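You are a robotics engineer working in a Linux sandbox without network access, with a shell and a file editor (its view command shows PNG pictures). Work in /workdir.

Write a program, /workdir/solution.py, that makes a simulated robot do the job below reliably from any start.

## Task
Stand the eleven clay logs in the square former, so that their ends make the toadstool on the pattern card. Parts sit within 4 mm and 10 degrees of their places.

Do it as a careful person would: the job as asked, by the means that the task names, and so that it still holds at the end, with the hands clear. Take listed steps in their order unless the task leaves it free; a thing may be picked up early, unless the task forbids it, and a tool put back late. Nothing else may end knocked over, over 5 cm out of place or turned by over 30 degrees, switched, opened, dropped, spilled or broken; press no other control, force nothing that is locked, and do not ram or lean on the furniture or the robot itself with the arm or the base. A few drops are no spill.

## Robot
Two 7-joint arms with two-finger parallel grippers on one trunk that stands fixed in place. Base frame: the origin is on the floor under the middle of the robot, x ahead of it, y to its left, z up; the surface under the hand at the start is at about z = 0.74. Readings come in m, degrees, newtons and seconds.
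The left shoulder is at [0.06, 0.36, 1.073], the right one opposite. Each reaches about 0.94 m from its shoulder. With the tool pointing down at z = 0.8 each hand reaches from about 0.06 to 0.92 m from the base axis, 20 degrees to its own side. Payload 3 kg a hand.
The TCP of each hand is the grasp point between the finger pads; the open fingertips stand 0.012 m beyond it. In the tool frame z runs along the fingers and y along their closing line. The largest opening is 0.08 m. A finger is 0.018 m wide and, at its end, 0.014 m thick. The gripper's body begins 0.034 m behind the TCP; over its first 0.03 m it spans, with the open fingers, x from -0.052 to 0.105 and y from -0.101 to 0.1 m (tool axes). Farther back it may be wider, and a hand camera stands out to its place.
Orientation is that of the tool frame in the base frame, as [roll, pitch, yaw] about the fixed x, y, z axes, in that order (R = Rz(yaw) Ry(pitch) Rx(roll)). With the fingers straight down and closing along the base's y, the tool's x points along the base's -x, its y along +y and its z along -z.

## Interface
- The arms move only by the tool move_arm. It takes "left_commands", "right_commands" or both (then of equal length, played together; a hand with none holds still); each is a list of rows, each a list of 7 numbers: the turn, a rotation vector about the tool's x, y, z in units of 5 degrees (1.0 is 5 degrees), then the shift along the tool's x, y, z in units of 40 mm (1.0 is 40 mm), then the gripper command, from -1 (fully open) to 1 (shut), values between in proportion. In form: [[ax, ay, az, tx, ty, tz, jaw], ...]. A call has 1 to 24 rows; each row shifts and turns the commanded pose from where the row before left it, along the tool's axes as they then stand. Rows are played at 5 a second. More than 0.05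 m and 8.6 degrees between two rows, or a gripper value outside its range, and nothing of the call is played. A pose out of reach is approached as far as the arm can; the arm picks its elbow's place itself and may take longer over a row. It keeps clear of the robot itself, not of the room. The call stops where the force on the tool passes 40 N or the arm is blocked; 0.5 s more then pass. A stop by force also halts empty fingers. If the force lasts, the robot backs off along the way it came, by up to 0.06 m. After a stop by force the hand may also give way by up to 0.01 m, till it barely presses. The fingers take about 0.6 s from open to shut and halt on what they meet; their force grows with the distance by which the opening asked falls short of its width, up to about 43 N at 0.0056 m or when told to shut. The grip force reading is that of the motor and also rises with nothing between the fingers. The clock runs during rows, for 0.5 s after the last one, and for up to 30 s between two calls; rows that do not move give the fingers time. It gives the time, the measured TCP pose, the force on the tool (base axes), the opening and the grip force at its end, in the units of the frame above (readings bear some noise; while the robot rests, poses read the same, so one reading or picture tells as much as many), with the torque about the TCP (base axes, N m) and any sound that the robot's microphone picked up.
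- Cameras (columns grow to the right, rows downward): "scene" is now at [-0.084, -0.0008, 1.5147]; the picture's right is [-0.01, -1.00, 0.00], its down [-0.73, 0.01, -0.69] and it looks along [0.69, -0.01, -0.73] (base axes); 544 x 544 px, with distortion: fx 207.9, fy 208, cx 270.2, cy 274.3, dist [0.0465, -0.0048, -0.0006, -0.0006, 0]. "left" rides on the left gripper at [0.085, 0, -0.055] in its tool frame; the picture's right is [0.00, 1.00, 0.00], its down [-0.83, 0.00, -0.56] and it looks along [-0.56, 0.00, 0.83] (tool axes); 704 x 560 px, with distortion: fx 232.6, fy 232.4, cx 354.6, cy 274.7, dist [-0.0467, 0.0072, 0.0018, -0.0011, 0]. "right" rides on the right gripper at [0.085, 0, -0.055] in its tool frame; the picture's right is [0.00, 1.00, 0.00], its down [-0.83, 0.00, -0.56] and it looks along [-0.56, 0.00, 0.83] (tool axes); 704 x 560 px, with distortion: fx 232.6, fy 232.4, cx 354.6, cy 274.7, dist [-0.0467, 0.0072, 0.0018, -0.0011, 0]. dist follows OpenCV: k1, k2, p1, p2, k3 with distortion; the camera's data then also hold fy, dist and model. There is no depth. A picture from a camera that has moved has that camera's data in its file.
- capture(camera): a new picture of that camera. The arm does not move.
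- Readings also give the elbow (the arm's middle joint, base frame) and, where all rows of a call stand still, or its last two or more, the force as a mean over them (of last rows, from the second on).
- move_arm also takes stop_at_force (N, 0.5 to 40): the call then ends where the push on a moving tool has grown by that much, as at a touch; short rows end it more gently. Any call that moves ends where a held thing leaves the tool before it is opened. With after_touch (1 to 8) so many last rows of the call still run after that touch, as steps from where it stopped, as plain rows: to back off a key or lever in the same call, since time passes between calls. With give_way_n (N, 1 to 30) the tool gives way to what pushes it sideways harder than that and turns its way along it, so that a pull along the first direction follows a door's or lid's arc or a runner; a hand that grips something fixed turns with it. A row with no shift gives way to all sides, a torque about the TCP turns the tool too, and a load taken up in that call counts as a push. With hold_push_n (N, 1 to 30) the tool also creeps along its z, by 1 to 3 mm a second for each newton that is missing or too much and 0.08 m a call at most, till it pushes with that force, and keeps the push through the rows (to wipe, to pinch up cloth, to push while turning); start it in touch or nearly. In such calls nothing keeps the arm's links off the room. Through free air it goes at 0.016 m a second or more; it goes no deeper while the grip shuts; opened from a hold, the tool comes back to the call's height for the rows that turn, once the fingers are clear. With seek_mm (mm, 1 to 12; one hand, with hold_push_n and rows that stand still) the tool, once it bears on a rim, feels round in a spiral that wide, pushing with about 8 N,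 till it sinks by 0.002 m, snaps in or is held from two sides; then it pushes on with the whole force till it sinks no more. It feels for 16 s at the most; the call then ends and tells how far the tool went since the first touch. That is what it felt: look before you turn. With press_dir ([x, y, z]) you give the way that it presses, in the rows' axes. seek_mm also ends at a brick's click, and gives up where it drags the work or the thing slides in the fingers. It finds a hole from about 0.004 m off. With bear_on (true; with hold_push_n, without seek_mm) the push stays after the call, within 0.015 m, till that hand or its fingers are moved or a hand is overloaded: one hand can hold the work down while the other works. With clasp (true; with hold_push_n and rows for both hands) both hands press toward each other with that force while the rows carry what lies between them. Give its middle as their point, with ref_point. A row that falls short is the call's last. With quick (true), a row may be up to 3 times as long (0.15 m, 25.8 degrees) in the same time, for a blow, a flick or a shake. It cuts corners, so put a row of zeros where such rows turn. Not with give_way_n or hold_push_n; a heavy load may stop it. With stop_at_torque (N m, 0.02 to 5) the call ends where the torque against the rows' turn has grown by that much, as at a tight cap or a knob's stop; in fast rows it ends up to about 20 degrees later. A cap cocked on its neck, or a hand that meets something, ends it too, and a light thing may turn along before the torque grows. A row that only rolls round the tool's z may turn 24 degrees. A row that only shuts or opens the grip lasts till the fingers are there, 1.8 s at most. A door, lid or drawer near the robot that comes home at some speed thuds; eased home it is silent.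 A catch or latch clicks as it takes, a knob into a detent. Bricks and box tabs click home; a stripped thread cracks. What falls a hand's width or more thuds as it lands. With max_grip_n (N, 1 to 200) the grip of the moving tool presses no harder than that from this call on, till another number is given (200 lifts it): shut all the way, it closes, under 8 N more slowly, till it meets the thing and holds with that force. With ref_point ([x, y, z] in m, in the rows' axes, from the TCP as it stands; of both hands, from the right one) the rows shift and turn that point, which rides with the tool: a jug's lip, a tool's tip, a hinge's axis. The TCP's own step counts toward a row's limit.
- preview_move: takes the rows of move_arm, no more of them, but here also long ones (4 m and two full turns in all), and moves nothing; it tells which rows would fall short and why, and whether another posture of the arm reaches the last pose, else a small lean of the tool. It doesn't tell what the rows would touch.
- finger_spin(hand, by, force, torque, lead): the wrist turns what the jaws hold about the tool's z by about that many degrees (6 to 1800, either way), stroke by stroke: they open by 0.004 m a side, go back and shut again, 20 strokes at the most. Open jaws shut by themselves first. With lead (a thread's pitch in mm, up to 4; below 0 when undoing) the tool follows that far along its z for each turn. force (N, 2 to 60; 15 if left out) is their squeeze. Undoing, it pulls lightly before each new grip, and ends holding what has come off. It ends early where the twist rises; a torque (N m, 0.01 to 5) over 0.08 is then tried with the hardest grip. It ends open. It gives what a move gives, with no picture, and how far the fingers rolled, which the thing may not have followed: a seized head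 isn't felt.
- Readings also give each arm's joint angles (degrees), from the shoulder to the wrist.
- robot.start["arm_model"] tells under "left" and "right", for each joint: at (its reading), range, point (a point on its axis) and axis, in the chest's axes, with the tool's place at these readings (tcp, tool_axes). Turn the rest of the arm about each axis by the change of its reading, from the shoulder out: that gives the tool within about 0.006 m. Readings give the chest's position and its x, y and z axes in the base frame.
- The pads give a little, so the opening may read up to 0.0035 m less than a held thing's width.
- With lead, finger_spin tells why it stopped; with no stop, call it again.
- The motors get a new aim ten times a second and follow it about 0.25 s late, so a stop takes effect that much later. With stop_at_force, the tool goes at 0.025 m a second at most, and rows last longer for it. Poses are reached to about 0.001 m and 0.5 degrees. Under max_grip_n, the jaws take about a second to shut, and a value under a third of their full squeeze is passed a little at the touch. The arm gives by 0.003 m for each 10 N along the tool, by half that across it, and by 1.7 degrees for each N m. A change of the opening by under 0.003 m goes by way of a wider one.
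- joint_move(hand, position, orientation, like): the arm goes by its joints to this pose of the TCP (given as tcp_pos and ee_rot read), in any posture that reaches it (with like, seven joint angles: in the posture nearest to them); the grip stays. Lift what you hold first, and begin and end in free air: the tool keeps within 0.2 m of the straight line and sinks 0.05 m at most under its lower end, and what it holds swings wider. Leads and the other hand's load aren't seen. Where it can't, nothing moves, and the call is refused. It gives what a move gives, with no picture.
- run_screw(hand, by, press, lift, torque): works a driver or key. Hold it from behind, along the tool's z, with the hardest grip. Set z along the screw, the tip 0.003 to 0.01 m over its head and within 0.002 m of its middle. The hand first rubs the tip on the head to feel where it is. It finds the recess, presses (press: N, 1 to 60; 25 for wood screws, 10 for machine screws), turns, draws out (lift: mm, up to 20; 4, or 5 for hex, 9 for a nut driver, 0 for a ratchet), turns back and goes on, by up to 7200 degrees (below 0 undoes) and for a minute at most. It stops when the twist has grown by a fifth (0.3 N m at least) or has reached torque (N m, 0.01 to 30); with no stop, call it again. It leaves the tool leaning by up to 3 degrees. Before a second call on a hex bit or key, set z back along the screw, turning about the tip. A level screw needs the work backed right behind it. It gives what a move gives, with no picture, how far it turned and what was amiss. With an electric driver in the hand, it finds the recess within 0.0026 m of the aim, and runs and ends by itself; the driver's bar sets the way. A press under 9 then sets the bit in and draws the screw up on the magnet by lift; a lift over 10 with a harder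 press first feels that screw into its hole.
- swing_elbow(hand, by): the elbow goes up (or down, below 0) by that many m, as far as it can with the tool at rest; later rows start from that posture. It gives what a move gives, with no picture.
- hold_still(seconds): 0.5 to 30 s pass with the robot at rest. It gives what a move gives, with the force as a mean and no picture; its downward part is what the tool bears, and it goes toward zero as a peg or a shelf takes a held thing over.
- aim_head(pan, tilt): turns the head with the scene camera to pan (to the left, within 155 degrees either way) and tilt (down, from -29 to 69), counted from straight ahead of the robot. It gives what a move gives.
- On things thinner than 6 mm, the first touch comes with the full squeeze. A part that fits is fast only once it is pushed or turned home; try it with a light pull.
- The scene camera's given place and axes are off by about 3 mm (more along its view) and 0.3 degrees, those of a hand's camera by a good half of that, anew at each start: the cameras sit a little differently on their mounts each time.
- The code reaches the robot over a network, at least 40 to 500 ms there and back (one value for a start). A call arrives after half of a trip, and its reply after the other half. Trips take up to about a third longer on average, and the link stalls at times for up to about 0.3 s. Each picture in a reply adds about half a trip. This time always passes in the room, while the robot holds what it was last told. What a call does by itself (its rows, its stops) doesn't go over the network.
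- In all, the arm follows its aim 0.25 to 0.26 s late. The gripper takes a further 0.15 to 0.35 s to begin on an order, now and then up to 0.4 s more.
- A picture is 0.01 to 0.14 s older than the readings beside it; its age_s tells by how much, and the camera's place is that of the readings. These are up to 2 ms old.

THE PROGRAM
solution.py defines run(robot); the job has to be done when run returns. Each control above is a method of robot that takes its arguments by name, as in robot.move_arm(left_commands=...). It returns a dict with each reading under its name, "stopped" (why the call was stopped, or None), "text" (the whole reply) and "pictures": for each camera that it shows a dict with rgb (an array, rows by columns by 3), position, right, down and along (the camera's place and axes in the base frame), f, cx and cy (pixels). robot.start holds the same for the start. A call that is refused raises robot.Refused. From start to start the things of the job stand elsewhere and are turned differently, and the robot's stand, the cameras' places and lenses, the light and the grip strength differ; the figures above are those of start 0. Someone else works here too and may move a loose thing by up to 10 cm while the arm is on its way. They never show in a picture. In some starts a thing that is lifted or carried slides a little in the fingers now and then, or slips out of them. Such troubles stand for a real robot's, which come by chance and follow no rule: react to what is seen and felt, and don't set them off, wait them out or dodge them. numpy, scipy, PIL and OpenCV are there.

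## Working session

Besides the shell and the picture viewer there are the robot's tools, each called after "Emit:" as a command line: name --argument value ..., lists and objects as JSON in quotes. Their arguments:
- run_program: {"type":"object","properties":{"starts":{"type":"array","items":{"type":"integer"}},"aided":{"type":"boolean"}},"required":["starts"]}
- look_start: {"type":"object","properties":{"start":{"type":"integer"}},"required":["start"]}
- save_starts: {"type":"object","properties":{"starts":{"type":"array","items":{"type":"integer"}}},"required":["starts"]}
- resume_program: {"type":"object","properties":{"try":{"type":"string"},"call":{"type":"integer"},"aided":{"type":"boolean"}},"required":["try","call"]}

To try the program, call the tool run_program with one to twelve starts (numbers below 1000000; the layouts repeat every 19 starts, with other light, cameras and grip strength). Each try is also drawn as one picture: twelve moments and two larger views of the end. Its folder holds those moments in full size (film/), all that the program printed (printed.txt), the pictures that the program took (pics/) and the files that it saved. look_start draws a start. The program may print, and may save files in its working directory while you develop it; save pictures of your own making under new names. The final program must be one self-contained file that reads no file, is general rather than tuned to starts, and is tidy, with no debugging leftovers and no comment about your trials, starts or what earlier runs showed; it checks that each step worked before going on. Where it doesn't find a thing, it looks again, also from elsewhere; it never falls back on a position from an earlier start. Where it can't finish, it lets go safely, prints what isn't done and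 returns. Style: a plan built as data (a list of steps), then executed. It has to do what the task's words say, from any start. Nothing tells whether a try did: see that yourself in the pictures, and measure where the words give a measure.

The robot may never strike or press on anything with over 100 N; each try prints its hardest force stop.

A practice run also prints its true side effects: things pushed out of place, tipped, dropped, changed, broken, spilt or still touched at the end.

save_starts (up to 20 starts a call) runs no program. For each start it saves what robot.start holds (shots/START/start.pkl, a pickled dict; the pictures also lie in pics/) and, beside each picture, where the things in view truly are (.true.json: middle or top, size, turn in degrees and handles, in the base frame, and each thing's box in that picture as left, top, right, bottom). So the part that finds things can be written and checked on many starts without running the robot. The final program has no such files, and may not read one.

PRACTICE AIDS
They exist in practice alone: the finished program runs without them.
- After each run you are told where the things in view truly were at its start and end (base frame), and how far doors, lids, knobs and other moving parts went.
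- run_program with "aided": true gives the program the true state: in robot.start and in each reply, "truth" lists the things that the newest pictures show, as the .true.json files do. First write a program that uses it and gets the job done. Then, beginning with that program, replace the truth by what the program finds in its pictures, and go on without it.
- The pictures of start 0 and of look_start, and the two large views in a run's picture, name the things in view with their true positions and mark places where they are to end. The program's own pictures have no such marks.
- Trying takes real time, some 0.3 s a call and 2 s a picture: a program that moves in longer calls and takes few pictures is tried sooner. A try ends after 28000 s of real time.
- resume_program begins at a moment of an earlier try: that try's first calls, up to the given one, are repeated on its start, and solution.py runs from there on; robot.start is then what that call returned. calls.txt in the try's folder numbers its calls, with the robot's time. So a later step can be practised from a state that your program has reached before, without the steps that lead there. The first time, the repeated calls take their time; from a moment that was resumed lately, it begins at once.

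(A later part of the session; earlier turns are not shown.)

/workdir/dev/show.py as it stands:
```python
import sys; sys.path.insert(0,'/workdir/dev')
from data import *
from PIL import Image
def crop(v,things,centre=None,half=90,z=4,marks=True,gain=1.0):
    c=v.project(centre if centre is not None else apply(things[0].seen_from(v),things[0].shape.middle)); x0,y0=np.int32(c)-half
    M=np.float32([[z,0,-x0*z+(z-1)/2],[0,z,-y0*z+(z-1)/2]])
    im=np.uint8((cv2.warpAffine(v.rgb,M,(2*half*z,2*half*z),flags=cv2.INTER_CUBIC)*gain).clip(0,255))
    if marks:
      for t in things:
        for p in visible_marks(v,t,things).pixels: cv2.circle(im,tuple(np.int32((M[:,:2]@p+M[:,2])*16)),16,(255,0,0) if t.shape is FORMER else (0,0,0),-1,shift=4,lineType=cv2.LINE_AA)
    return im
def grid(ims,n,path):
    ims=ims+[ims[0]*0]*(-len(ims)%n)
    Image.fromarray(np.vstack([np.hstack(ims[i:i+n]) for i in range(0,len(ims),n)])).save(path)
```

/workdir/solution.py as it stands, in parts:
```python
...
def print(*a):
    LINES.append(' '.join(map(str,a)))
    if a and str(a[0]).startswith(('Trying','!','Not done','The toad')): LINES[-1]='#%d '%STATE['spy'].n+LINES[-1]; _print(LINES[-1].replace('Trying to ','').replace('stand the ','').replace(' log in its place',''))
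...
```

```bash
cd /workdir; cat src/40_find.py; cat dev/build.sh dev/drop.sh dev/t_drop.py dev/t_log.py
```

```text
# ---------------------------------------------------------------- searching the table

LAYER = 4 * MM
WORKSPACE = np.array([(0.25, -0.6), (1.1, 0.55)])


def probes(colour, points, weight=1.0):
    """Points where a colour should show, or with a weight below 0 should not."""
    return [(colour, point, weight / len(points)) for point in points]


def log_probes(shape):
    shadow = shape.outline[ConvexHull(shape.outline).vertices]
    outside = stacked(band(shadow, -7 * MM, -3 * MM, 4.5 * MM), LAYER, LOG_HEIGHT - LAYER)
    return probes(shape.colour, shape.core) + probes(shape.colour, outside, -0.7)


def patch_probes(colour, height):
    """A patch of colour of a log's size, whatever way the log lies."""
    ring = np.array([level(angle) for angle in angles(360, 30)])
    return probes(colour, ring * 8 * MM + UP * height) + probes(colour, ring * 45 * MM + UP * height, -1.0)


def former_probes():
    inside = np.vstack([stacked(band(square(OUTER), 0, 6 * MM, 6 * MM), RIM),
                        stacked(band(square(FLANGE), 0, 7 * MM, 7 * MM), LEDGE)])
    return probes("grey", inside) + probes("grey", stacked(band(square(FLANGE), -18 * MM, -8 * MM, 10 * MM), 0), -0.7)


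def block_probes():
    top = square(1) * BLOCK_HALF
    return (probes("wood", stacked(band(top, 2 * MM, 12 * MM, 10 * MM), BLOCK_HEIGHT))
            + probes("wood", stacked(band(top, -18 * MM, -8 * MM, 10 * MM), BLOCK_HEIGHT), -1.0))


def card_probes():
    lower = [CELLS[name] for name in ("dark green", "light green", "small blue", "cream", "large blue")]
    return [probe for colour, corners in lower
            for probe in probes(colour, on_print(band(np.array(corners) * MM, 0.5 * MM, 3 * MM, 3.2 * MM)), 0.2)]


class Evidence:
    """How strongly the views agree on each colour, on level grids over a patch of the table."""

    def __init__(self, views, corners, step):
        self.views, self.step = views, step
        self.grid = np.stack(np.meshgrid(*(np.arange(a, b, step) for a, b in zip(*corners)), indexing="ij"), -1)
        self.layers = {}

    def add_layers(self, marks):
        wanted = {(colour, round(point[2] / LAYER)) for colour, point, _ in marks} - set(self.layers)
        for layer in {layer for _, layer in wanted}:
            points = np.dstack([self.grid, np.full(self.grid.shape[:2], TABLE + layer * LAYER)])
            sights = [(view, pixels, np.float32(view.sees(pixels)))
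                      for view in self.views for pixels in [np.float32(view.project(points))]]
            for colour in (colour for colour, other in wanted if other == layer):
                agreed = sum(view.shows(colour, pixels) * seen for view, pixels, seen in sights)
                self.layers[colour, layer] = (agreed + 0.03) / (sum(seen for _, _, seen in sights) + 0.1)

    def match(self, marks, yaw):
        total = np.zeros(self.grid.shape[:2], np.float32)
        points = np.array([point for _, point, _ in marks]) @ turn(UP * yaw).T / (self.step, self.step, LAYER)
        rows, columns = total.shape
        for (colour, _, weight), (i, j, layer) in zip(marks, np.round(points).astype(int).tolist()):
            if abs(i) < rows and abs(j) < columns:
                part = self.layers[colour, layer][max(i, 0):rows + min(i, 0), max(j, 0):columns + min(j, 0)]
                total[max(-i, 0):rows - max(i, 0), max(-j, 0):columns - max(j, 0)] += weight * part
        return total

    def search(self, marks, yaws, count=1, allowed=None):
        """The places that match best, each as its score and a pose for each yaw, the best one first."""
        self.add_layers(marks)
        scores = np.array([self.match(marks, yaw) for yaw in yaws])
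        if allowed:
            scores[:, ~allowed(self.grid)] = -1
        places, near = [], math.ceil(10 * MM / self.step)
        for _ in range(count):
            i, j = np.unravel_index(scores.max(0).argmax(), scores.shape[1:])
            rows, columns = slice(max(i - near, 0), i + near + 1), slice(max(j - near, 0), j + near + 1)
            patch = scores[:, rows, columns].reshape(len(yaws), -1)
            spots = self.grid[rows, columns].reshape(-1, 2)[patch.argmax(1)]
            places.append((patch.max(), [flat_pose(*spots[k], TABLE, yaws[k]) for k in np.argsort(-patch.max(1))]))
            scores[:, max(i - 2 * near, 0):i + 2 * near, max(j - 2 * near, 0):j + 2 * near] = -1
        return places


def share_seen(view, thing, others):
    return len(visible_marks(view, thing, others).points) / len(thing.shape.points)


def colour_at(view, colour, points, others):
    """How well the view shows the colour at the points, and which of them it sees at all."""
    pixels = view.project(points)[None]
    seen = view.sees(pixels)[0]
    for item in others:
        seen &= ~item.shape.hides(item.seen_from(view), view.eye, points, 0)
    return view.shows(colour, pixels)[0], seen


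def colour_share(thing, points, views, others):
    """Of these points of a log, how many of the visible ones show the log's colour."""
    matches = [[0.0]]
    for view in views:
        near = [item for item in others if item.shape is not thing.shape and may_overlap(view, item, thing)]
        shown, seen = colour_at(view, thing.shape.colour, apply(thing.seen_from(view), points), near)
        matches.append(shown[seen])
    return float(np.concatenate(matches).mean())


def best_fit(shape, poses, views, others, doubt=RESTING):
    """Fit a log from each of the poses, in the views that show the place best, and keep the best fit."""
    trials = [Thing(shape, pose) for pose in poses]
    views = sorted(views, key=lambda view: -share_seen(view, trials[0], others)
                   / np.linalg.norm(view.eye - poses[0][:3, 3]))[:4]
    for count, reaches in ((1 if doubt is RESTING else 3, (7, 4, 2)), (4, (4, 2.5, 1.5))):
        for trial in trials:
            fit([trial], views[:count], others, reaches, doubt)
        kinds = []
        for trial in sorted(trials, key=lambda trial: -trial.score):
            if all(apart(trial.pose, kind.pose, 3 * MM, 10 * DEG) for kind in kinds):
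                kinds.append(trial)
        trials = kinds[:4]
    for trial in trials:
        trial.score *= min(colour_share(trial, shape.core, views, others) / 0.6, 1)
    return max(trials, key=lambda trial: trial.score)


def best_packed(shape, poses, views, others):
    """Fit a log that stands among others. Their edges run close to its own, so the colour of its top counts too."""
    trials = [Thing(shape, pose) for pose in poses]
    for trial in trials:
        fit([trial], views, others, (4, 2.5), SEATED if len(views) == 1 else WEDGED)
        top = colour_share(trial, shape.top, views, others)
        trial.score = trial.score * min(top / 0.8, 1) ** 2 + 0.15 * top
    return max(trials, key=lambda trial: trial.score)


def best_former(poses, views, others, reaches):
    """Fit the former from each of the poses. Its edges run side by side, so the best fit is then tried a little aside."""
    for reaches in (reaches, (2.5, 1.5)):
        trials = [Thing(FORMER, pose) for pose in poses]
        for trial in trials:
            fit([trial], views, others, reaches)
        best = max(trials, key=lambda trial: trial.score)
        poses = [best.pose] + [shifted(best.pose, step) for step in stacked(square(1.3 * MM), 0)]
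    return best


def find_standing(names, views, others, allowed):
    """The best reading of the views as these logs standing on the table, no two in one place."""
    evidence, found = Evidence(views, WORKSPACE, 3.5 * MM), {}
    for colour in {CELLS[name][0] for name in names}:
        group = [SHAPES[name] for name in names if CELLS[name][0] == colour]
        options = [[best_fit(shape, poses, views, others)
                    for score, poses in evidence.search(log_probes(shape), angles(360, 24), len(group) + 1, allowed)
                    if score > 0.35] + [None] for shape in group]
        readings = [[log for log in reading if log] for reading in itertools.product(*options)]
        best = max((reading for reading in readings
                    if all(apart(a.pose, b.pose, 12 * MM, math.inf) for a, b in itertools.combinations(reading, 2))),
                   key=lambda reading: sum(log.score - 0.3 for log in reading))
        found.update({log.shape.name: log for log in best})
    return found


class Hull:
    """The space around a spot that no view denies a colour, on a grid."""
    STEP, SIZE = 3 * MM, 31

    def __init__(self, colour, spot, views, others):
        self.origin = np.r_[spot[:2] - self.STEP * (self.SIZE // 2), TABLE - self.STEP]
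        points = self.origin + self.STEP * box(*[range(self.SIZE)] * 3)
        near = [item for item in others if np.linalg.norm(item.pose[:2, 3] - spot[:2]) < 0.12]
        shown, seen = np.swapaxes([colour_at(view, colour, points, near) for view in views], 0, 1)
        agreed = np.where(seen, shown, 1).min(0) * np.minimum(0.4 + 0.25 * seen.sum(0), 1)
        free = np.all([points[:, 2] > TABLE] + [item.shape.gaps(item.pose, points) > -MM for item in near], axis=0)
        self.values = ndimage.gaussian_filter(np.float32(agreed * free).reshape([self.SIZE] * 3), 0.6)
        blurred = ndimage.gaussian_filter(self.values, 2.5, mode="constant")
        self.heart, self.strength = np.array(np.unravel_index(blurred.argmax(), blurred.shape)), blurred.max()

    def poses(self, shape, rotations, count):
        """The poses, among these turns, in which the log lies best within the hull."""
        margin = 20
        values, strides = np.pad(self.values, margin).ravel(), (self.SIZE + 2 * margin) ** np.array([2, 1, 0])
        middles = self.heart + box(*[range(-4, 5)] * 3).astype(int)
        body, starts, found = shape.core[::2] - UP * LOG_HEIGHT / 2, (middles + margin) @ strides, []
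        for rotation in rotations:
            scores = values[starts[:, None] + np.round(body @ rotation.T / self.STEP).astype(int) @ strides].mean(1)
            middle = self.origin + self.STEP * middles[scores.argmax()]
            found.append((scores.max(), pose_of(rotation, middle - rotation @ UP * LOG_HEIGHT / 2)))
        return [pose for _, pose in sorted(found, key=lambda pair: -pair[0])[:count]]


def fit_anyhow(shape, expected, hull, views, others):
    """Fit a log that may stand, lie or lean. Of fits that are about as good, the simpler one is taken.

    A log whose ends are almost alike is taken to be upright if it stands, and else to point as expected.
    """
    def flat(rests, count):
        rotations = [turn(UP * yaw) @ shape.rests[index][0][:3, :3] for index in rests for yaw in angles(360, 15)]
        poses = [raised(pose, TABLE - shape.lowest(pose)) for pose in hull.poses(shape, rotations, count)]
        return best_fit(shape, poses, views, others)

    fits = [(0.0, flat([0], 16))] + [(0.02, flat([index], 8)) for index in {end for _, end, _ in shape.rests[1:]}]
    if max(log.score for _, log in fits) < 0.7:
        poses = hull.poses(shape, Rotation.random(2500, 0).as_matrix(), 40)
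        fits.append((0.06, best_fit(shape, poses, views, others, LOOSE)))
    score, pose = max(((log.score - handicap, log.pose) for handicap, log in fits), key=lambda pair: pair[0])
    if shape.flip is not None and pose[:3, 2] @ (expected[:3, 2] + 2 * UP) < -0.5:
        pose = shape.other_way_up(pose)
    upright = flat_pose(*pose[:2, 3], TABLE, yaw_of(pose))
    return Thing(shape, pose if apart(pose, upright, 2.5 * MM, 3 * DEG) else upright, score=score)
#!/bin/bash
cd /workdir; cat src/*.py > dev/lib.py
if [ -n "$1" ]; then cat dev/lib.py $1 > solution.py; else cp dev/lib.py solution.py; fi
#!/bin/bash
# usage: drop.sh PLACE_ONLY N_DROPS SHARES [SKIP]
cd /workdir; cat dev/t_log.py dev/t_drop.py > /tmp/t.py
echo "PLACE_ONLY,N_DROPS,SHARES,SKIP=$1,$2,$3,${4:-0}" >> /tmp/t.py
[ "$1" -lt 11 ] && echo "Job.inspect=lambda job: setattr(job,'approved',True)" >> /tmp/t.py
dev/build.sh /tmp/t.py

# ------------- deliberate drops (development only)
import random
DROPS={}
_travel=Job.travel
def _drop_travel(job,arm,goal):
    if job.held and sys._getframe(1).f_code.co_name in ('set_in','g') and job.held.shape.name in DROPS:
        name=job.held.shape.name; share,tilt=DROPS.pop(name)
        a=raised(arm.aim,CARRY-arm.aim[2,3]); b=raised(goal,CARRY-goal[2,3])
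        p=shifted(a,(b-a)[:3,3]*share); q=nudged(p,np.r_[0,0,0,level(random.uniform(0,7))*tilt*DEG])
        if share<0:
            q=tool_pose((min(job.former.pose[0,3]+0.105,job.card.pose[0,3]-0.07),job.former.pose[1,3]+random.uniform(-.03,.03),0.835),-17*DEG*arm.side,28*DEG)
            job.go_to(arm,q); a=q
        arm.move(a,q); arm.set_opening(arm.opening+0.02); arm.asked_opening=0; arm.move(arm.aim,rest=4); arm.set_opening(0)
        print('! dropped',name,share,tilt)
    return _travel(job,arm,goal)
Job.travel=_drop_travel
_run2=run
def run(robot):
    seed=int(abs(robot.start['right_tcp_pos'][0])*1e4); random.seed(seed)
    for n in random.sample(ORDER[SKIP:PLACE_ONLY],min(N_DROPS,PLACE_ONLY-SKIP)) if isinstance(N_DROPS,int) else N_DROPS: DROPS[n]=(random.choice(SHARES),random.choice([8,15,20]))
    del ORDER[PLACE_ONLY:]
    _run2(robot)

# ------------- development logging
import pickle, time, traceback, sys
CAP=800; LOG=[]; STATE={}; LINES=[]; _print=print
def print(*a):
    LINES.append(' '.join(map(str,a)))
    if a and str(a[0]).startswith(('Trying','!','Not done','The toad')): LINES[-1]='#%d '%STATE['spy'].n+LINES[-1]; _print(LINES[-1].replace('Trying to ','').replace('stand the ','').replace(' log in its place',''))
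def _true(t):
    if 'former' in t['name']: return flat_pose(*t['centre'][:2],TABLE,t['yaw']*DEG)
    s=SHAPES[t['name'][:-9]]; mid=(s.outline.max(0)+s.outline.min(0))/2
    return flat_pose(*t['centre'][:2],t['centre'][2]-0.02,t['yaw']*DEG)@flat_pose(-mid[0],-mid[1],0,0)
def _d(a,b,per=360):
    s,r=difference(a,b); s=s@a[:3,:3]; r=r@a[:3,:3]; r[2]=wrap(r[2],per*DEG)
    return '(%.1f %.1f %.1f|%.1f %.1f %.1f)'%(*(s*1e3),*(r/DEG))
class Spy:
    def __init__(s,robot): s.r=robot; s.start=robot.start; s.Refused=robot.Refused; s.n=0; s.truth={}
    def move_arm(s,**k):
        assert s.n<CAP,'cap'
        s.n+=1; r=s.r.move_arm(**k); h='left' if 'left_commands' in k else 'right'
        LOG.append(('move',s.n,h,r[h+'_tcp_pos'],r[h+'_ee_rot'],r[h+'_grip_width'],r[h+'_wrist_force'],r[h+'_torque'],r['stopped'],r['time'],r[h+'_joint angles']))
        snd=[l for l in r['text'].split('\n') if 'sound' in l or 'thud' in l]
        if r['stopped'] or snd: print('   #%d'%s.n,'STOP',str(r['stopped']).replace('the force on the tool changed by as much as was asked; the commanded pose now lies on the row\'s line, as far along as the tool got','touch'),r[h+'_tcp_pos'],r[h+'_wrist_force'],snd)
        return r
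    def capture(s,**k):
        s.n+=1; r=s.r.capture(**k); s.truth={t['name'].replace(' clay log',''):t for t in r.get('truth',[])}; return r
    def joint_move(s,**k):
        s.n+=1; r=s.r.joint_move(**k); h=k['hand']; print('   #%d joint_move'%s.n,h,[e[10] for e in LOG if e[0]=='move' and e[2]==h][-1],r[h+'_joint angles'],r[h+'_tcp_pos'],r['stopped']); return r
    def preview_move(s,**k):
        s.n+=1; r=s.r.preview_move(**k); print('   #%d preview'%s.n,len(list(k.values())[0]),r['text'][:400]); return r
def _wrap(cls,name,after=None,before=None):
    f=getattr(cls,name)
    def g(self,*a,**k):
        if before: before(self,*a,**k)
        r=f(self,*a,**k)
        if after: after(self,r,*a,**k)
        return r
    setattr(cls,name,g)
def _cmp(name,pose,per=360):
    t=STATE['spy'].truth.get(name)
    if not t: return ''
    if t['tilt']>8: return 'centre %s tilt %d vs %.0f'%(np.round((apply(pose,SHAPES[name].middle)-t['centre'])*1e3,1),t['tilt'],lean_of(pose)/DEG)
    return _d(_true(t),pose,per)+(' tilt%d'%t['tilt'] if t['tilt'] else '')
def _look(arm,view):
    job=STATE['job']; spy=STATE['spy']
    LOG.append(('look',spy.n,arm.hand,arm.pose,arm.opening,arm.mount.pose,arm.mount.stated,spy.truth,job.former and job.former.pose,job.held and (job.held.shape.name,job.held.pose),{n:l.pose for n,l in job.logs.items()},next(f.f_code.co_name for k in range(2,7) for f in [sys._getframe(k)] if f.f_code.co_name not in ('look_from','<listcomp>','g'))))
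N=lambda:'#%d'%STATE['spy'].n
_wrap(Arm,'look',_look)
_wrap(Job,'__init__',lambda job,r,*a: STATE.update(job=job))
_wrap(Job,'survey',lambda job,r,*a,**k: (LOG.append(('room',job.card.pose,job.furniture)),print(N(),'survey',[np.round(a.mount.pose[:3,3]*1e3,1).tolist() for a in job.arms],round(job.former.score,2),{n:round(float(l.score),2) for n,l in job.logs.items() if l.score<0.7},list(job.lost))))
def _pick0(job,name,shift):
    h=shift.hold; T=job.logs[name].pose@h.tool
    print(N(),'pick',name,h.arm.hand,'firm' if h.firm else 'rough','cost %.1f pitch %.0f roll %.0f'%(h.cost,math.asin(T[2,0])/DEG,math.asin(T[2,1])/DEG),'w %.1f'%(h.width*1e3),'closing',np.round(h.tool[:3,1],2),'put lean %.0f'%(lean_of(shift.put)/DEG),'put pitch %.0f'%(math.asin((shift.put@h.tool)[2,0])/DEG))
_wrap(Job,'pick',before=_pick0,after=lambda job,r,name,shift: print('   width %.1f'%(shift.hold.arm.opening*1e3),_d(inverse(shift.hold.tool),job.held.pose)))
_wrap(Job,'measure',lambda job,r,log,views,closely: (closely or r.score<0.6 or len(views)>1 and job.over_former(r)) and print('  ',N(),'measure',log.shape.name,len(views),'%.2f'%r.score,'err',_cmp(log.shape.name,r.pose),('at '+_d(job.home(log.shape.name),r.pose)) if job.over_former(r) else ''))
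_wrap(Job,'forget',before=lambda job,name: print('  ',N(),'forget',name,sys._getframe(2).f_code.co_name))
def _id0(job,*a): STATE['lost']=set(job.lost); STATE['t']=time.process_time()
_wrap(Job,'identify',lambda job,r,colour,spot,views: print(N(),'identify',colour,np.round(spot,3),len(views),r,'%.0fs'%(time.process_time()-STATE['t']),*['%s %.2f %s'%(n,job.logs[n].score,_cmp(n,job.logs[n].pose)) for n in STATE['lost']-set(job.lost)]),_id0)
_wrap(Job,'tell_ends',lambda job,r,log: print('! ends',log.shape.name,'lean %.0f'%(lean_of(log.pose)/DEG),'true tilt',STATE['spy'].truth.get(log.shape.name,{}).get('tilt')))
_wrap(Job,'press_home',before=lambda job,name: print('! press',name,_d(job.home(name),job.logs[name].pose)))
_wrap(Job,'draw',before=lambda job,name,hold,goal: print('! draw',name,job.logs[name].pose[:3,3].round(3),goal[:3,3].round(3)))
_wrap(Job,'blockers',lambda job,r,name: print('! blockers',name,r))
def _held0(job,view,*a): STATE['h0']=job.held.pose
_wrap(Job,'check_held',lambda job,r,view,*a: print('  ',N(),'held %.2f'%job.held.score,'' if r else 'SWUNG','change',_d(STATE['h0'],job.held.pose),'err',_cmp(job.held.shape.name,view.tool@job.held.pose),'at',_d(job.home(job.held.shape.name),view.tool@job.held.pose)),_held0)
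_wrap(Job,'check_former',lambda job,r,views: print('      former %.2f'%job.former.score,_cmp('square cane former',job.former.pose,90)))
def _after_set(job,r):
    T=STATE['spy'].truth
    print('      true:',*['%s %s%s'%(n[:7],_d(job.home(n),_true(T[n])).replace('.0','').replace(' 0 0','').replace('|0 0',''),'T%d'%T[n]['tilt'] if T[n]['tilt'] else '') for n,l in {**job.logs,**job.lost}.items() if job.over_former(l) and n in T])
_wrap(Job,'set_in',_after_set)
_run=run
def run(robot):
    spy=STATE['spy']=Spy(robot)
    try: _run(spy)
    except Exception: traceback.print_exc(file=sys.stdout)
    finally:
        pickle.dump(LOG,open('log.pkl','wb')); open('log.txt','w').write('\n'.join(LINES)+'\n')
```

```bash
cd /workdir; cat dev/e69.py dev/e63.py; ls runs | tail -8; ls runs/034_start81; free -m
```

```text
from e63 import *
job,v=state('033_start85',80); job.logs={}; rng=np.random.default_rng(1)
def draw(name,hold,goal): out.append(np.round((goal-job.logs[name].pose)[:2,3]*1e3))
job.draw=draw
for name in ('cream','large red','light green','small red','brown'):
  sh=SHAPES[name]; ends=sorted({e for _,e,_ in sh.rests[2:]}); res=[]
  while len(res)<6:
    P=job.former.pose@flat_pose(*rng.uniform(-.03,.03,2),FLOOR,rng.integers(4)*math.pi/2+rng.normal()*0.2)@sh.rests[rng.choice(ends)][0]
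    m=np.abs(apply(inverse(job.former.pose)@P,sh.corners)[:,:2]).max()
    if not 0.033<m<0.036: continue
    job.logs={name:Thing(sh,P)}; pk=job.picking(name); out=[]
    c=cheapest(job.shifts(name),lambda s: pk(s.hold))[0]
    res.append(round(float(c)) if c<math.inf else ('draw',job.draw_out(name),out))
  print(name,res,flush=True)
import sys,time; sys.path.insert(0,'/workdir/dev')
from replay import *
import types
def state(run,n):
    d,L=load(run)
    job=Job(types.SimpleNamespace(start=pickle.load(open('/workdir/shots/%d/start.pkl'%(int(run.split('start')[1])%19),'rb'))))
    room=[e for e in L if e[0]=='room'][-1]; job.card=Thing(CARD,room[1]); job.furniture=room[2]
    v=mk(d,[e for e in L if e[0]=='look' and e[1]<=int(n)][-1]); job.former=v.former; job.logs=v.logs
    return job,v
def why(R,arm,pose,opening):
    middles,halves=hand_boxes(opening); pts=apply(inverse(pose),R.points)
    g=(np.abs(pts[:,None]-middles)-halves).max(2)-R.berths[:,None]
    i,j=np.unravel_index(g.argmin(),g.shape); w=arm.wrist(pose)
    downs=-pose[2,:3]; dep=middles@downs+halves@np.abs(downs)
    return 'box %d gap %.1f at %s | wrist %.1f | table box %d %.1f'%(j,g.min()*1e3,R.points[i].round(3),(min(np.linalg.norm(R.points-w,axis=1).min(),w[2]-TABLE)-WRIST_RADIUS)*1e3,dep.argmax(),(pose[2,3]-dep.max()-TABLE+0.003)*1e3)
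if __name__=='__main__':
    job,v=state('033_start91',49); name='brown'; d,L=load('033_start91')
    job.lost={name:Thing(SHAPES[name],flat_pose(0.5,0,TABLE,0))}
    print(job.identify('brown',np.array([0.89,0.032]),[mk(d,e) for e in [e for e in L if e[0]=='look' and e[11]=='look_at'][-4:]]))
    log=job.logs[name]; print(log.pose); R=job.room(without=name)
    out=[]
    for c,h in touches(log,job.arms):
        T=log.pose@h.tool; st=max(h.arm.strain(raised(T,b)) for b in (0,0.07))
        if st<99: out.append((R.clearance(h.arm,T,0.005)*1e3,h.arm.hand,round(st,1),round(yaw_of(T)/DEG),round(math.asin(-T[2,0])/DEG),why(R,h.arm,T,0.005)))
    for o in sorted(out,reverse=True)[:12]: print(o)
    pickle.dump(log.pose,open('/tmp/b91.pkl','wb'))
033_start73
033_start83
033_start85
033_start91
034_start73
034_start81
034_start83
034_start85
calls.txt
film.png
log.pkl
log.txt
printed.txt
solution.py
               total        used        free      shared  buff/cache   available
Mem:            3984         261        3763          13         167        3723
Swap:              0           0           0
```

```bash
cd /workdir; dev/build.sh; python -c "import solution; print('ok')"; cp solution.py dev/final_b.py; grep -v "former 0\.\|held\|STOP touch" runs/034_start81/log.txt | cut -c1-200 | head -60; sed -n 1,5p runs/034_start81/calls.txt; wc -l runs/034_start81/calls.txt
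```

```text
ok
#18 survey [[84.2, 0.1, -54.0], [83.9, 0.3, -53.5]] 0.64 {} []
#18 pick brown left firm cost 0.0 pitch 0 roll 0 w 11.0 closing [-0. -1.  0.] put lean 0 put pitch 0
   #21 measure brown 1 0.79 err (-0.4 -0.0 -0.0|-0.0 -0.0 -0.1) 
   width 10.2 (-0.4 0.0 -0.3|0.0 0.0 0.0)
#25 Trying to stand the brown log in its place: the brown log slipped out of the fingers.
   #34 measure brown 4 0.21 err centre [-1.1 -6.6  9.3] tilt 69 vs 0 at (-2.7 -2.4 1.2|-0.2 -0.0 -0.4)
#34 identify brown [0.717 0.045] 4 True 9s brown 0.70 centre [-0.   0.   0.6] tilt 69 vs 68
#34 ! blockers brown []
#34 Trying to have no log astray in the former or hemmed in: no grip reaches the brown log.
#34 ! blockers brown []
#34 Trying to have no log astray in the former or hemmed in: no grip reaches the brown log.
#34 ! blockers brown []
#34 Trying to have no log astray in the former or hemmed in: no grip reaches the brown log.
#34 ! blockers brown []
#34 Trying to have no log astray in the former or hemmed in: no grip reaches the brown log.
#35 Not done: have no log astray in the former or hemmed in; stand the brown log in its place; stand the large red log in its place; stand the cream log in its place; stand the small red log in its pl
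1 4.3 s move_arm
2 6.2 s move_arm
3 6.7 s capture
4 9.9 s move_arm
5 10.3 s capture
35 runs/034_start81/calls.txt
```

Emit:
run_program --starts '[107,108,109,110,111,112]'

```text
start 107: the program ran to its end; ended at 426 s after 241 calls; force stops 0; side effects: none; picture: runs/035_start107/film.png
truly, at the start (base frame, m): square cane former middle [0.626, -0.081, 0.756], turned 13.0 degrees; dark green clay log middle [0.647, -0.355, 0.76], turned 108.0 degrees; light green clay log middle [0.664, 0.028, 0.76], turned 21.0 degrees; small blue clay log middle [0.483, 0.051, 0.76], turned -127.0 degrees; cream clay log middle [0.745, -0.045, 0.76], turned -153.0 degrees; large blue clay log middle [0.729, -0.193, 0.76], turned -104.0 degrees; brown clay log middle [0.716, 0.034, 0.76], turned -69.0 degrees; small red clay log middle [0.558, -0.18, 0.76], turned 76.0 degrees; large red clay log middle [0.477, -0.105, 0.76], turned -68.0 degrees; medium red clay log middle [0.628, -0.274, 0.76], turned -98.0 degrees; yellow clay log middle [0.592, 0.023, 0.76], turned -167.0 degrees; curved blue clay log middle [0.51, -0.181, 0.76], turned 35.0 degrees; baking pin middle [0.622, -0.485, 0.818], turned -90.0 degrees; picket fence middle [0.652, 0.257, 0.755], turned -84.0 degrees; blue garden seat middle [0.599, 0.26, 0.755], turned -102.0 degrees; picket fence middle [0.699, 0.257, 0.755], turned -95.0 degrees
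truly, at the end (base frame, m): square cane former middle [0.626, -0.081, 0.756], turned 13.0 degrees; dark green clay log middle [0.595, -0.075, 0.77], turned -77.0 degrees; light green clay log middle [0.601, -0.107, 0.77], turned -77.0 degrees; small blue clay log middle [0.613, -0.06, 0.77], turned -76.0 degrees; cream clay log middle [0.611, -0.08, 0.77], turned -78.0 degrees; large blue clay log middle [0.622, -0.103, 0.77], turned -77.0 degrees; brown clay log middle [0.626, -0.081, 0.77], turned -77.0 degrees; small red clay log middle [0.637, -0.053, 0.77], turned -77.0 degrees; large red clay log middle [0.646, -0.076, 0.77], turned -77.0 degrees; medium red clay log middle [0.648, -0.097, 0.77], turned -77.0 degrees; yellow clay log middle [0.642, -0.053, 0.77], turned -76.0 degrees; curved blue clay log middle [0.653, -0.098, 0.77], turned -77.0 degrees; baking pin middle [0.622, -0.485, 0.818], turned -90.0 degrees; baking pin middle [0.672, -0.485, 0.818], turned -90.0 degrees; garden base middle [0.582, 0.512, 0.753], turned -90.0 degrees; baking pin middle [0.722, -0.485, 0.818], turned -90.0 degrees
Trying to stand the curved blue log in its place: the curved blue log is not as it was.
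The toadstool stands in the former.

start 108: the program ran to its end; ended at 450 s after 229 calls; force stops 0; side effects: none; picture: runs/035_start108/film.png
truly, at the start (base frame, m): square cane former middle [0.7, -0.086, 0.756], turned 154.0 degrees; dark green clay log middle [0.517, 0.005, 0.76], turned -40.0 degrees; light green clay log middle [0.582, 0.116, 0.76], turned 74.0 degrees; small blue clay log middle [0.635, 0.134, 0.76], turned 88.0 degrees; cream clay log middle [0.567, -0.118, 0.76], turned -148.0 degrees; large blue clay log middle [0.692, -0.29, 0.76], turned 157.0 degrees; brown clay log middle [0.453, -0.164, 0.76], turned 14.0 degrees; small red clay log middle [0.538, -0.3, 0.76], turned 80.0 degrees; large red clay log middle [0.455, 0.008, 0.76], turned -95.0 degrees; medium red clay log middle [0.53, -0.191, 0.76], turned -21.0 degrees; yellow clay log middle [0.752, 0.066, 0.76], turned -66.0 degrees; curved blue clay log middle [0.703, -0.227, 0.76], turned -159.0 degrees; blue garden seat middle [0.599, 0.26, 0.755], turned -102.0 degrees; picket fence middle [0.652, 0.257, 0.755], turned -84.0 degrees; baking pin middle [0.622, -0.485, 0.818], turned -90.0 degrees; picket fence middle [0.699, 0.257, 0.755], turned -95.0 degrees
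truly, at the end (base frame, m): square cane former middle [0.7, -0.086, 0.756], turned 154.0 degrees; dark green clay log middle [0.679, -0.062, 0.77], turned -116.0 degrees; light green clay log middle [0.664, -0.091, 0.77], turned -117.0 degrees; small blue clay log middle [0.702, -0.062, 0.77], turned -115.0 degrees; cream clay log middle [0.689, -0.076, 0.77], turned -115.0 degrees; large blue clay log middle [0.683, -0.101, 0.77], turned -116.0 degrees; brown clay log middle [0.7, -0.086, 0.77], turned -116.0 degrees; small red clay log middle [0.727, -0.072, 0.77], turned -116.0 degrees; large red clay log middle [0.718, -0.095, 0.77], turned -116.0 degrees; medium red clay log middle [0.707, -0.112, 0.77], turned -116.0 degrees; yellow clay log middle [0.731, -0.077, 0.77], turned -115.0 degrees; curved blue clay log middle [0.71, -0.116, 0.77], turned -118.0 degrees; baking pin middle [0.622, -0.485, 0.818], turned -90.0 degrees; baking pin middle [0.672, -0.485, 0.818], turned -90.0 degrees; garden base middle [0.582, 0.512, 0.753], turned -90.0 degrees; baking pin middle [0.722, -0.485, 0.818], turned -90.0 degrees
The toadstool stands in the former.

start 109: the program ran to its end; ended at 493 s after 252 calls; force stops 0; side effects: none; picture: runs/035_start109/film.png
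truly, at the start (base frame, m): square cane former middle [0.534, -0.193, 0.756], turned 35.0 degrees; dark green clay log middle [0.646, -0.227, 0.76], turned -66.0 degrees; light green clay log middle [0.746, 0.113, 0.76], turned -129.0 degrees; small blue clay log middle [0.731, -0.072, 0.76], turned 16.0 degrees; cream clay log middle [0.785, -0.088, 0.76], turned 127.0 degrees; large blue clay log middle [0.683, -0.053, 0.76], turned -179.0 degrees; brown clay log middle [0.759, 0.043, 0.76], turned -121.0 degrees; small red clay log middle [0.724, -0.253, 0.76], turned -105.0 degrees; large red clay log middle [0.637, 0.153, 0.76], turned 107.0 degrees; medium red clay log middle [0.83, -0.148, 0.76], turned 29.0 degrees; yellow clay log middle [0.681, -0.145, 0.76], turned 122.0 degrees; curved blue clay log middle [0.831, -0.24, 0.76], turned -121.0 degrees; baking pin middle [0.672, -0.435, 0.818], turned -90.0 degrees; baking pin middle [0.722, -0.435, 0.818], turned -90.0 degrees; tiny purple toadstool middle [0.519, 0.312, 0.758], turned -90.0 degrees; stone well middle [0.587, 0.31, 0.75], turned -90.0 degrees
truly, at the end (base frame, m): square cane former middle [0.534, -0.193, 0.756], turned 35.0 degrees; dark green clay log middle [0.504, -0.199, 0.77], turned -55.0 degrees; light green clay log middle [0.522, -0.225, 0.77], turned -55.0 degrees; small blue clay log middle [0.515, -0.179, 0.77], turned -54.0 degrees; cream clay log middle [0.521, -0.197, 0.77], turned -55.0 degrees; large blue clay log middle [0.54, -0.215, 0.77], turned -55.0 degrees; brown clay log middle [0.535, -0.193, 0.77], turned -55.0 degrees; small red clay log middle [0.535, -0.162, 0.77], turned -55.0 degrees; large red clay log middle [0.551, -0.181, 0.77], turned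 -55.0 degrees; medium red clay log middle [0.561, -0.199, 0.77], turned -54.0 degrees; yellow clay log middle [0.539, -0.161, 0.77], turned -55.0 degrees; curved blue clay log middle [0.567, -0.198, 0.77], turned -55.0 degrees; garden base middle [0.632, 0.562, 0.753], turned -90.0 degrees; baking pin middle [0.672, -0.435, 0.818], turned -90.0 degrees; tiny orange toadstool middle [0.482, 0.447, 0.758], turned -90.0 degrees; baking pin middle [0.722, -0.435, 0.818], turned -90.0 degrees
Trying to stand the small blue log in its place: the small blue log has moved in the fingers.
The toadstool stands in the former.

start 110: the program ran to its end; ended at 869 s after 411 calls; force stops 0; side effects: none; picture: runs/035_start110/film.png
truly, at the start (base frame, m): square cane former middle [0.749, 0.053, 0.756], turned -20.0 degrees; dark green clay log middle [0.547, 0.026, 0.76], turned 176.0 degrees; light green clay log middle [0.679, 0.225, 0.76], turned -22.0 degrees; small blue clay log middle [0.606, 0.186, 0.76], turned -65.0 degrees; cream clay log middle [0.754, -0.073, 0.76], turned -94.0 degrees; large blue clay log middle [0.884, -0.024, 0.76], turned -59.0 degrees; brown clay log middle [0.871, 0.184, 0.76], turned 117.0 degrees; small red clay log middle [0.73, 0.235, 0.76], turned 110.0 degrees; large red clay log middle [0.768, -0.182, 0.76], turned 101.0 degrees; medium red clay log middle [0.815, -0.094, 0.76], turned -40.0 degrees; yellow clay log middle [0.681, -0.093, 0.76], turned -63.0 degrees; curved blue clay log middle [0.771, -0.29, 0.76], turned 143.0 degrees; tiny purple toadstool middle [0.569, 0.362, 0.758], turned -90.0 degrees; tiny yellow toadstool middle [0.582, 0.427, 0.758], turned -90.0 degrees; stone well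 middle [0.637, 0.36, 0.75], turned -90.0 degrees; tiny orange toadstool middle [0.532, 0.497, 0.758], turned -90.0 degrees
truly, at the end (base frame, m): square cane former middle [0.749, 0.053, 0.756], turned -20.0 degrees; dark green clay log middle [0.726, 0.075, 0.77], turned -111.0 degrees; light green clay log middle [0.714, 0.045, 0.77], turned -111.0 degrees; small blue clay log middle [0.75, 0.077, 0.77], turned -110.0 degrees; cream clay log middle [0.738, 0.063, 0.77], turned -111.0 degrees; large blue clay log middle [0.734, 0.038, 0.77], turned -111.0 degrees; brown clay log middle [0.75, 0.052, 0.77], turned -111.0 degrees; small red clay log middle [0.775, 0.07, 0.77], turned -111.0 degrees; large red clay log middle [0.769, 0.046, 0.77], turned -111.0 degrees; medium red clay log middle [0.759, 0.028, 0.77], turned -111.0 degrees; yellow clay log middle [0.778, 0.067, 0.77], turned -110.0 degrees; curved blue clay log middle [0.762, 0.024, 0.77], turned -111.0 degrees; tiny orange toadstool middle [0.532, 0.497, 0.758], turned -90.0 degrees; tiny yellow toadstool middle [0.582, 0.427, 0.758], turned -90.0 degrees; garden base middle [0.682, 0.612, 0.753], turned -90.0 degrees; orange snail middle [0.646, 0.434, 0.756], turned -70.0 degrees
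Trying to stand the large red log in its place: the large red log slipped out of the fingers.
Trying to stand the medium red log in its place: the curved blue log is not as it was.
The toadstool stands in the former.

start 111: the program ran to its end; ended at 501 s after 248 calls; force stops 0; side effects: none; picture: runs/035_start111/film.png
truly, at the start (base frame, m): square cane former middle [0.736, -0.116, 0.756], turned -113.0 degrees; dark green clay log middle [0.846, -0.056, 0.76], turned 75.0 degrees; light green clay log middle [0.675, 0.098, 0.76], turned 133.0 degrees; small blue clay log middle [0.696, 0.032, 0.76], turned -85.0 degrees; cream clay log middle [0.738, 0.154, 0.76], turned -150.0 degrees; large blue clay log middle [0.62, -0.265, 0.76], turned -174.0 degrees; brown clay log middle [0.801, 0.029, 0.76], turned 135.0 degrees; small red clay log middle [0.532, -0.159, 0.76], turned 126.0 degrees; large red clay log middle [0.522, 0.054, 0.76], turned -8.0 degrees; medium red clay log middle [0.738, -0.292, 0.76], turned 15.0 degrees; yellow clay log middle [0.609, -0.041, 0.76], turned -21.0 degrees; curved blue clay log middle [0.739, -0.373, 0.76], turned 52.0 degrees; tiny purple toadstool middle [0.519, 0.262, 0.758], turned -90.0 degrees; stone well middle [0.587, 0.26, 0.75], turned -90.0 degrees; tiny yellow toadstool middle [0.532, 0.327, 0.758], turned -90.0 degrees; blue garden seat middle [0.649, 0.26, 0.755], turned -102.0 degrees
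truly, at the end (base frame, m): square cane former middle [0.736, -0.116, 0.756], turned -113.0 degrees; dark green clay log middle [0.714, -0.093, 0.77], turned -113.0 degrees; light green clay log middle [0.701, -0.122, 0.77], turned -113.0 degrees; small blue clay log middle [0.737, -0.092, 0.77], turned -113.0 degrees; cream clay log middle [0.724, -0.107, 0.77], turned -114.0 degrees; large blue clay log middle [0.72, -0.133, 0.77], turned -113.0 degrees; brown clay log middle [0.736, -0.116, 0.77], turned -113.0 degrees; small red clay log middle [0.762, -0.101, 0.77], turned -114.0 degrees; large red clay log middle [0.754, -0.124, 0.77], turned -113.0 degrees; medium red clay log middle [0.744, -0.142, 0.77], turned -113.0 degrees; yellow clay log middle [0.765, -0.105, 0.77], turned -114.0 degrees; curved blue clay log middle [0.747, -0.146, 0.77], turned -113.0 degrees; baking pin middle [0.672, -0.485, 0.818], turned -90.0 degrees; garden base middle [0.632, 0.512, 0.753], turned -90.0 degrees; baking pin middle [0.722, -0.485, 0.818], turned -90.0 degrees; drilled pin block middle [0.722, -0.485, 0.754], turned -90.0 degrees
The toadstool stands in the former.

start 112: the program ran to its end; ended at 531 s after 244 calls; force stops 0; side effects: none; picture: runs/035_start112/film.png
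truly, at the start (base frame, m): square cane former middle [0.569, 0.004, 0.756], turned -169.0 degrees; dark green clay log middle [0.677, -0.123, 0.76], turned 88.0 degrees; light green clay log middle [0.759, 0.01, 0.76], turned 142.0 degrees; small blue clay log middle [0.741, 0.159, 0.76], turned 176.0 degrees; cream clay log middle [0.454, -0.096, 0.76], turned 41.0 degrees; large blue clay log middle [0.784, -0.149, 0.76], turned -130.0 degrees; brown clay log middle [0.533, 0.101, 0.76], turned -5.0 degrees; small red clay log middle [0.698, 0.215, 0.76], turned -140.0 degrees; large red clay log middle [0.81, 0.106, 0.76], turned 30.0 degrees; medium red clay log middle [0.589, -0.152, 0.76], turned 150.0 degrees; yellow clay log middle [0.671, 0.001, 0.76], turned 38.0 degrees; curved blue clay log middle [0.635, 0.139, 0.76], turned -99.0 degrees; rose arch middle [0.655, 0.384, 0.768], turned -82.0 degrees; orange snail middle [0.596, 0.384, 0.756], turned -70.0 degrees; tiny yellow toadstool middle [0.532, 0.377, 0.758], turned -90.0 degrees; stone well middle [0.587, 0.31, 0.75], turned -90.0 degrees
truly, at the end (base frame, m): square cane former middle [0.569, 0.004, 0.756], turned -169.0 degrees; dark green clay log middle [0.538, 0.012, 0.77], turned -80.0 degrees; light green clay log middle [0.544, -0.021, 0.77], turned -80.0 degrees; small blue clay log middle [0.557, 0.026, 0.77], turned -79.0 degrees; cream clay log middle [0.555, 0.006, 0.77], turned -80.0 degrees; large blue clay log middle [0.565, -0.017, 0.77], turned -80.0 degrees; brown clay log middle [0.57, 0.004, 0.77], turned -80.0 degrees; small red clay log middle [0.582, 0.032, 0.77], turned -79.0 degrees; large red clay log middle [0.59, 0.008, 0.77], turned -78.0 degrees; medium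 red clay log middle [0.59, -0.013, 0.77], turned -80.0 degrees; yellow clay log middle [0.586, 0.031, 0.77], turned -77.0 degrees; curved blue clay log middle [0.596, -0.014, 0.77], turned -80.0 degrees; garden base middle [0.632, 0.562, 0.753], turned -90.0 degrees; baking pin middle [0.672, -0.435, 0.818], turned -90.0 degrees; tiny orange toadstool middle [0.482, 0.447, 0.758], turned -90.0 degrees; baking pin middle [0.722, -0.435, 0.818], turned -90.0 degrees
The toadstool stands in the former.
```

```bash
cd /workdir; cat dev/replay.py; grep -v "former 0\.\|held\|STOP touch" runs/034_start73/log.txt | cut -c1-220 | head -70; cat dev/t_touch.py | head -40
```

```text
import sys,json,os; sys.path.insert(0,'/workdir/dev')
from show import *
import functools
@functools.cache
def load(run):
    d=glob.glob(f'/workdir/runs/{run}')[0]; L=pickle.load(open(d+'/log.pkl','rb'))
    idx=[i for i,e in enumerate(L) if e[0]=='look']; caller={}
    if L[idx[0]][11]=='g':
        T=open(d+'/log.txt').read(); import re
        single={int(n) for n in re.findall(r'#(\d+) measure [a-z ]+ 1 ',T)}
        for i in idx:
            e=L[i]; near=e[8] is not None and np.linalg.norm(e[8][:2,3]-e[3][:2,3])<0.07
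            L[i]=e[:11]+('look_around' if e[8] is None else ('look' if near else 'put_down') if e[9] and e[4]<0.07 else 'pick' if e[1] in single else 'look_at',)
    return d,L
def look(run,n):
    d,L=load(run); e=[e for e in L if e[0]=='look' and e[1]==n][0]
    return mk(d,e)
def mk(d,e):
    _,n,hand,pose,opening,mount,stated,truth,former,held,logs,tag=e
    files=[f[:-4] for f in sorted(glob.glob(d+'/pics/*.png'),key=lambda f:int(f.split('/')[-1].split('_')[0])) if '/000_' not in f and 'scene' not in f]; f=files[[q[1] for q in load(d.split('/')[-1])[1] if q[0]=='look'].index(n)]; pic=json.load(open(f+'.json')); pic['rgb']=np.array(Image.open(f+'.png').convert('RGB'))
    m=Mount(stated); m.pose=mount
    v=View(pic,pose,m,opening); v.truth=truth; v.tag=tag; v.n=n
    v.former=None if former is None else Thing(FORMER,former); v.held=held and Thing(SHAPES[held[0]],held[1],True); v.logs={n:Thing(SHAPES[n],p) for n,p in logs.items()}
    v.things=[t for t in (v.former,v.held,*v.logs.values()) if t]
    return v
def full(v,things=(),z=2,gain=1.2):
    im=np.uint8((cv2.resize(v.rgb,None,fx=z,fy=z,interpolation=cv2.INTER_CUBIC)*gain).clip(0,255))
    for t in things:
        for p in visible_marks(v,t,things).pixels: cv2.circle(im,tuple(np.int32(((p+.5)*z-.5)*16)),12,(255,0,255),-1,shift=4,lineType=cv2.LINE_AA)
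    return im[:int(470*z)]
def tpose(t):
    if 'former' in t['name']: return flat_pose(*t['centre'][:2],TABLE,t['yaw']*DEG)
    s=SHAPES[t['name'][:-9]]; mid=(s.outline.max(0)+s.outline.min(0))/2
    return flat_pose(*t['centre'][:2],t['centre'][2]-0.02,t['yaw']*DEG)@flat_pose(-mid[0],-mid[1],0,0)
def dd(a,b,per=360):
    s,r=difference(a,b); s=s@a[:3,:3]; r=r@a[:3,:3]; r[2]=wrap(r[2],per*DEG)
    return np.r_[s*1e3,r/DEG]
def looks(pat,keep=lambda e:True):
    for d in sorted(glob.glob(f'/workdir/runs/{pat}')):
        if not os.path.exists(d+'/log.pkl'): continue
        d,L=load(d.split('/')[-1])
        for e in L:
            if e[0]=='look' and keep(e): v=mk(d,e); v.run=d.split('/')[-1]; yield v
np.set_printoptions(precision=2,suppress=True,linewidth=200)
#18 survey [[85.7, -2.1, -53.7], [86.0, 2.2, -55.8]] 0.69 {} []
   #20 preview 3 every row is in reach
#20 pick brown left firm cost 1.8 pitch -14 roll -0 w 11.0 closing [-0. -1.  0.] put lean 0 put pitch -14
   #22 measure brown 1 0.84 err (1.0 0.3 0.0|-0.0 0.0 0.2) 
   width 10.6 (0.4 -0.0 -0.5|0.0 0.0 0.0)
   #29 STOP stopped in row 5 (left hand): touch [0.6101, 0.0506, 0.7905] [-0.1, 0.5, 0.4] []
   #33 measure brown 1 0.85 err (0.6 -0.0 0.0|-0.0 -0.0 0.0) 
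#33 pick brown right firm cost 0.0 pitch 0 roll 0 w 11.0 closing [-0. -1.  0.] put lean 0 put pitch 0
   #36 measure brown 1 0.87 err (0.2 -0.5 0.0|-0.0 -0.0 0.0) 
   width 10.3 (-0.6 0.0 -0.1|0.0 0.0 0.0)
   #46 STOP stopped in row 12 (right hand): touch [0.738, -0.1159, 0.7951] [0.0, -0.1, 0.0] []
   #50 measure brown 1 1.06 err (0.1 -0.7 -0.0|0.0 -0.0 0.5) at (0.0 1.0 0.0|-0.0 0.0 -0.0)
      true: brown (-0 1.7 0|-0 0 -0.6)
#50 pick large red right firm cost 0.0 pitch -0 roll 0 w 36.7 closing [-1.  0.  0.] put lean 0 put pitch 0
   #52 measure large red 1 0.88 err (0.2 -0.2 -0.0|0.0 -0.0 -0.7) 
   width 36.2 (-0.0 -0.4 0.5|0.0 0.0 0.0)
#58 ! dropped large red 1.0 8
#59 Trying to stand the large red log in its place: the large red log slipped out of the fingers.
   #67 measure brown 4 0.01 err centre [18.6 -4.  13.8] tilt 90 vs 0 at (-0.0 1.2 -0.2|0.5 -0.0 -0.4)
   #67 forget brown review
   #67 measure large red 4 0.22 err centre [ 0.6 -7.8 -1.5] tilt 66 vs 0 at (-1.2 -2.6 -0.5|-0.4 0.2 0.5)
#67 identify red [ 0.735 -0.116] 4 True 8s large red 0.71 centre [-0.2  0.   0.5] tilt 66 vs 66
   #76 measure large red 4 0.71 err centre [-0.5  0.   0.6] tilt 66 vs 66 at (8.9 2.9 13.0|-39.7 -71.6 117.3)
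   #76 measure brown 4 0.02 err centre [18.7 -3.6 13.8] tilt 90 vs 0 at (-0.4 1.3 -0.2|0.2 0.1 -0.4)
#76 identify brown [ 0.736 -0.116] 4 True 8s brown 0.45 centre [-0.9  1.5  7.7] tilt 90 vs 71
   #77 preview 5 every row is in reach
#77 pick large red right rough cost 11.1 pitch 33 roll -7 w 25.3 closing [-0.97  0.26 -0.  ] put lean 0 put pitch -32
   #79 measure large red 1 0.71 err centre [-0.5  0.3 -0.3] tilt 66 vs 66 at (8.5 2.8 12.0|-40.4 -71.1 117.9)
   width 27.0 (-0.0 -0.1 -0.4|0.0 0.0 0.0)
   #86 STOP stopped in row 6 (right hand): touch [0.5473, -0.0852, 0.7758] [1.0, 0.7, -0.3] []
   #88 forget large red let_go
   #97 measure brown 4 0.26 err centre [-2.8  0.3  6.3] tilt 90 vs 72 at (4.8 -2.1 5.4|10.8 97.2 -131.4)
   #97 forget brown review
#97 identify red [ 0.535 -0.071] 4 True 4s large red 0.71 (0.2 0.4 0.0|0.0 0.0 1.1)
#106 identify brown [ 0.735 -0.116] 4 True 8s brown 0.54 centre [ 3.4 10.8  8.1] tilt 90 vs 70
#106 ! draw brown [ 0.74  -0.109  0.758] [ 0.65  -0.109  0.756]
   #114 forget brown draw
#122 identify brown [ 0.633 -0.102] 4 False 1s
#131 identify brown [ 0.718 -0.116] 4 True 8s brown 0.56 centre [-0.8  0.4  4.4] tilt 90 vs 77
#131 ! draw brown [ 0.737 -0.12   0.757] [ 0.757 -0.155  0.755]
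   #137 forget brown draw
#146 identify brown [ 0.736 -0.116] 4 True 6s brown 0.55 centre [0.5 3.5 8.3] tilt 90 vs 69
#146 ! draw brown [ 0.737 -0.117  0.758] [ 0.659 -0.072  0.756]
   #154 forget brown draw
#162 identify brown [ 0.642 -0.064] 4 False 1s
#171 identify brown [ 0.714 -0.12 ] 4 True 6s brown 0.55 centre [-0.9  0.5  4. ] tilt 90 vs 80
#171 ! draw brown [ 0.737 -0.12   0.758] [ 0.757 -0.155  0.756]
   #177 forget brown draw
#186 identify brown [ 0.736 -0.116] 4 True 7s brown 0.52 centre [-0.5 -0.5 10.4] tilt 90 vs 88
#186 ! blockers brown []
#186 Trying to have no log astray in the former or hemmed in: no grip reaches the brown log.
#186 ! blockers brown []
#186 Trying to have no log astray in the former or hemmed in: no grip reaches the brown log.
#186 ! blockers brown []
#186 Trying to have no log astray in the former or hemmed in: no grip reaches the brown log.
#186 ! blockers brown []
#186 Trying to have no log astray in the former or hemmed in: no grip reaches the brown log.
#188 Not done: have no log astray in the former or hemmed in; stand the brown log in its place; stand the large red log in its place; stand the cream log in its place; stand the small red log in its place; check the fini

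def run(robot):
    A={h:Arm(robot,h) for h in HANDS}
    rng=np.random.default_rng(0)
    for h,s in (('right',-1),('left',1)):
        a=A[h]; o=A['left' if h=='right' else 'right']
        o.move(tool_pose([0.48,-s*0.36,1.0]))
        a.asked_opening=0
        for x,y,hd,p in ((0.40,0.0,0,0),(0.42,s*0.2,90,0),(0.40,s*0.1,0,30)):
            a.move(tool_pose([x,y,0.85],hd*DEG,p*DEG),tool_pose([x,y,0.762],hd*DEG,p*DEG),rest=3)
            P=a.aim; zs=[]
            a.move(shifted(P,-UP*0.016),step=1*MM,stop_at_force=2.0)
            print(h,x,y,hd,p,'stop',a.stopped,np.round(a.pose[:3,3],4),a.force)
            r=robot.hold_still(seconds=1); print(r[h+'_tcp_pos'],r[h+'_wrist_force'])
            a.move(shifted(P,UP*0.08))
        if h=='right':
            r=robot.preview_move(right_commands=a.rows(a.aim,tool_pose([0.95,0,0.8]),count=2)); print(r)
            r=robot.preview_move(right_commands=a.rows(a.aim,tool_pose([0.6,0,0.8]),count=2)); print(r)
        a.move(tool_pose([0.6,s*0.1,0.88]))
        S=np.array([0.06,s*0.36,1.073])
        for x,y,z,hd,p in ((0.80,0.06,0.87,0,0),(0.80,0.02,0.87,0,0),(0.78,-0.03,0.87,0,0),(0.78,-0.08,0.87,s*-30,15),(0.74,-0.15,0.87,s*-30,20),(0.6,0.1,0.88,0,0),(0.6,0.1,0.88,s*120,0),(0.6,0.1,0.88,0,0),(0.6,0.1,0.88,s*-110,0),(0.6,0.1,0.88,s*-200,0),(0.6,0.1,0.88,s*-200,-40),(0.6,0.1,0.88,s*-110,40),(0.6,0.1,0.88,s*-110,-40),(0.6,0.1,0.88,0,-45),(0.6,0.1,0.88,0,50),(0.6,0.1,0.88,0,0)):
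            P=tool_pose([x-0.0,s*y,z],hd*DEG,p*DEG)
            if x>0.7: P=shifted(P,np.array([-0.0,0,0.03]))
            ok=a.move(P,rest=2)
            d=P[:3,3]-0.207*P[:3,2]-S; ax=d@P[:3,2]; rad=d-ax*P[:3,2]; u=P[:3,:3].T@rad
            sh,ro=difference(P,a.pose)
            print(h,x,y,hd,p,ok,a.stopped,'W',round(math.hypot(ax,np.linalg.norm(rad)-0.088),3),'q7est',round(math.atan2(u[1],-u[0])/DEG*-s),np.round(a.joints/DEG).tolist(),np.round(sh*1e3,1),np.round(ro/DEG,1))
```

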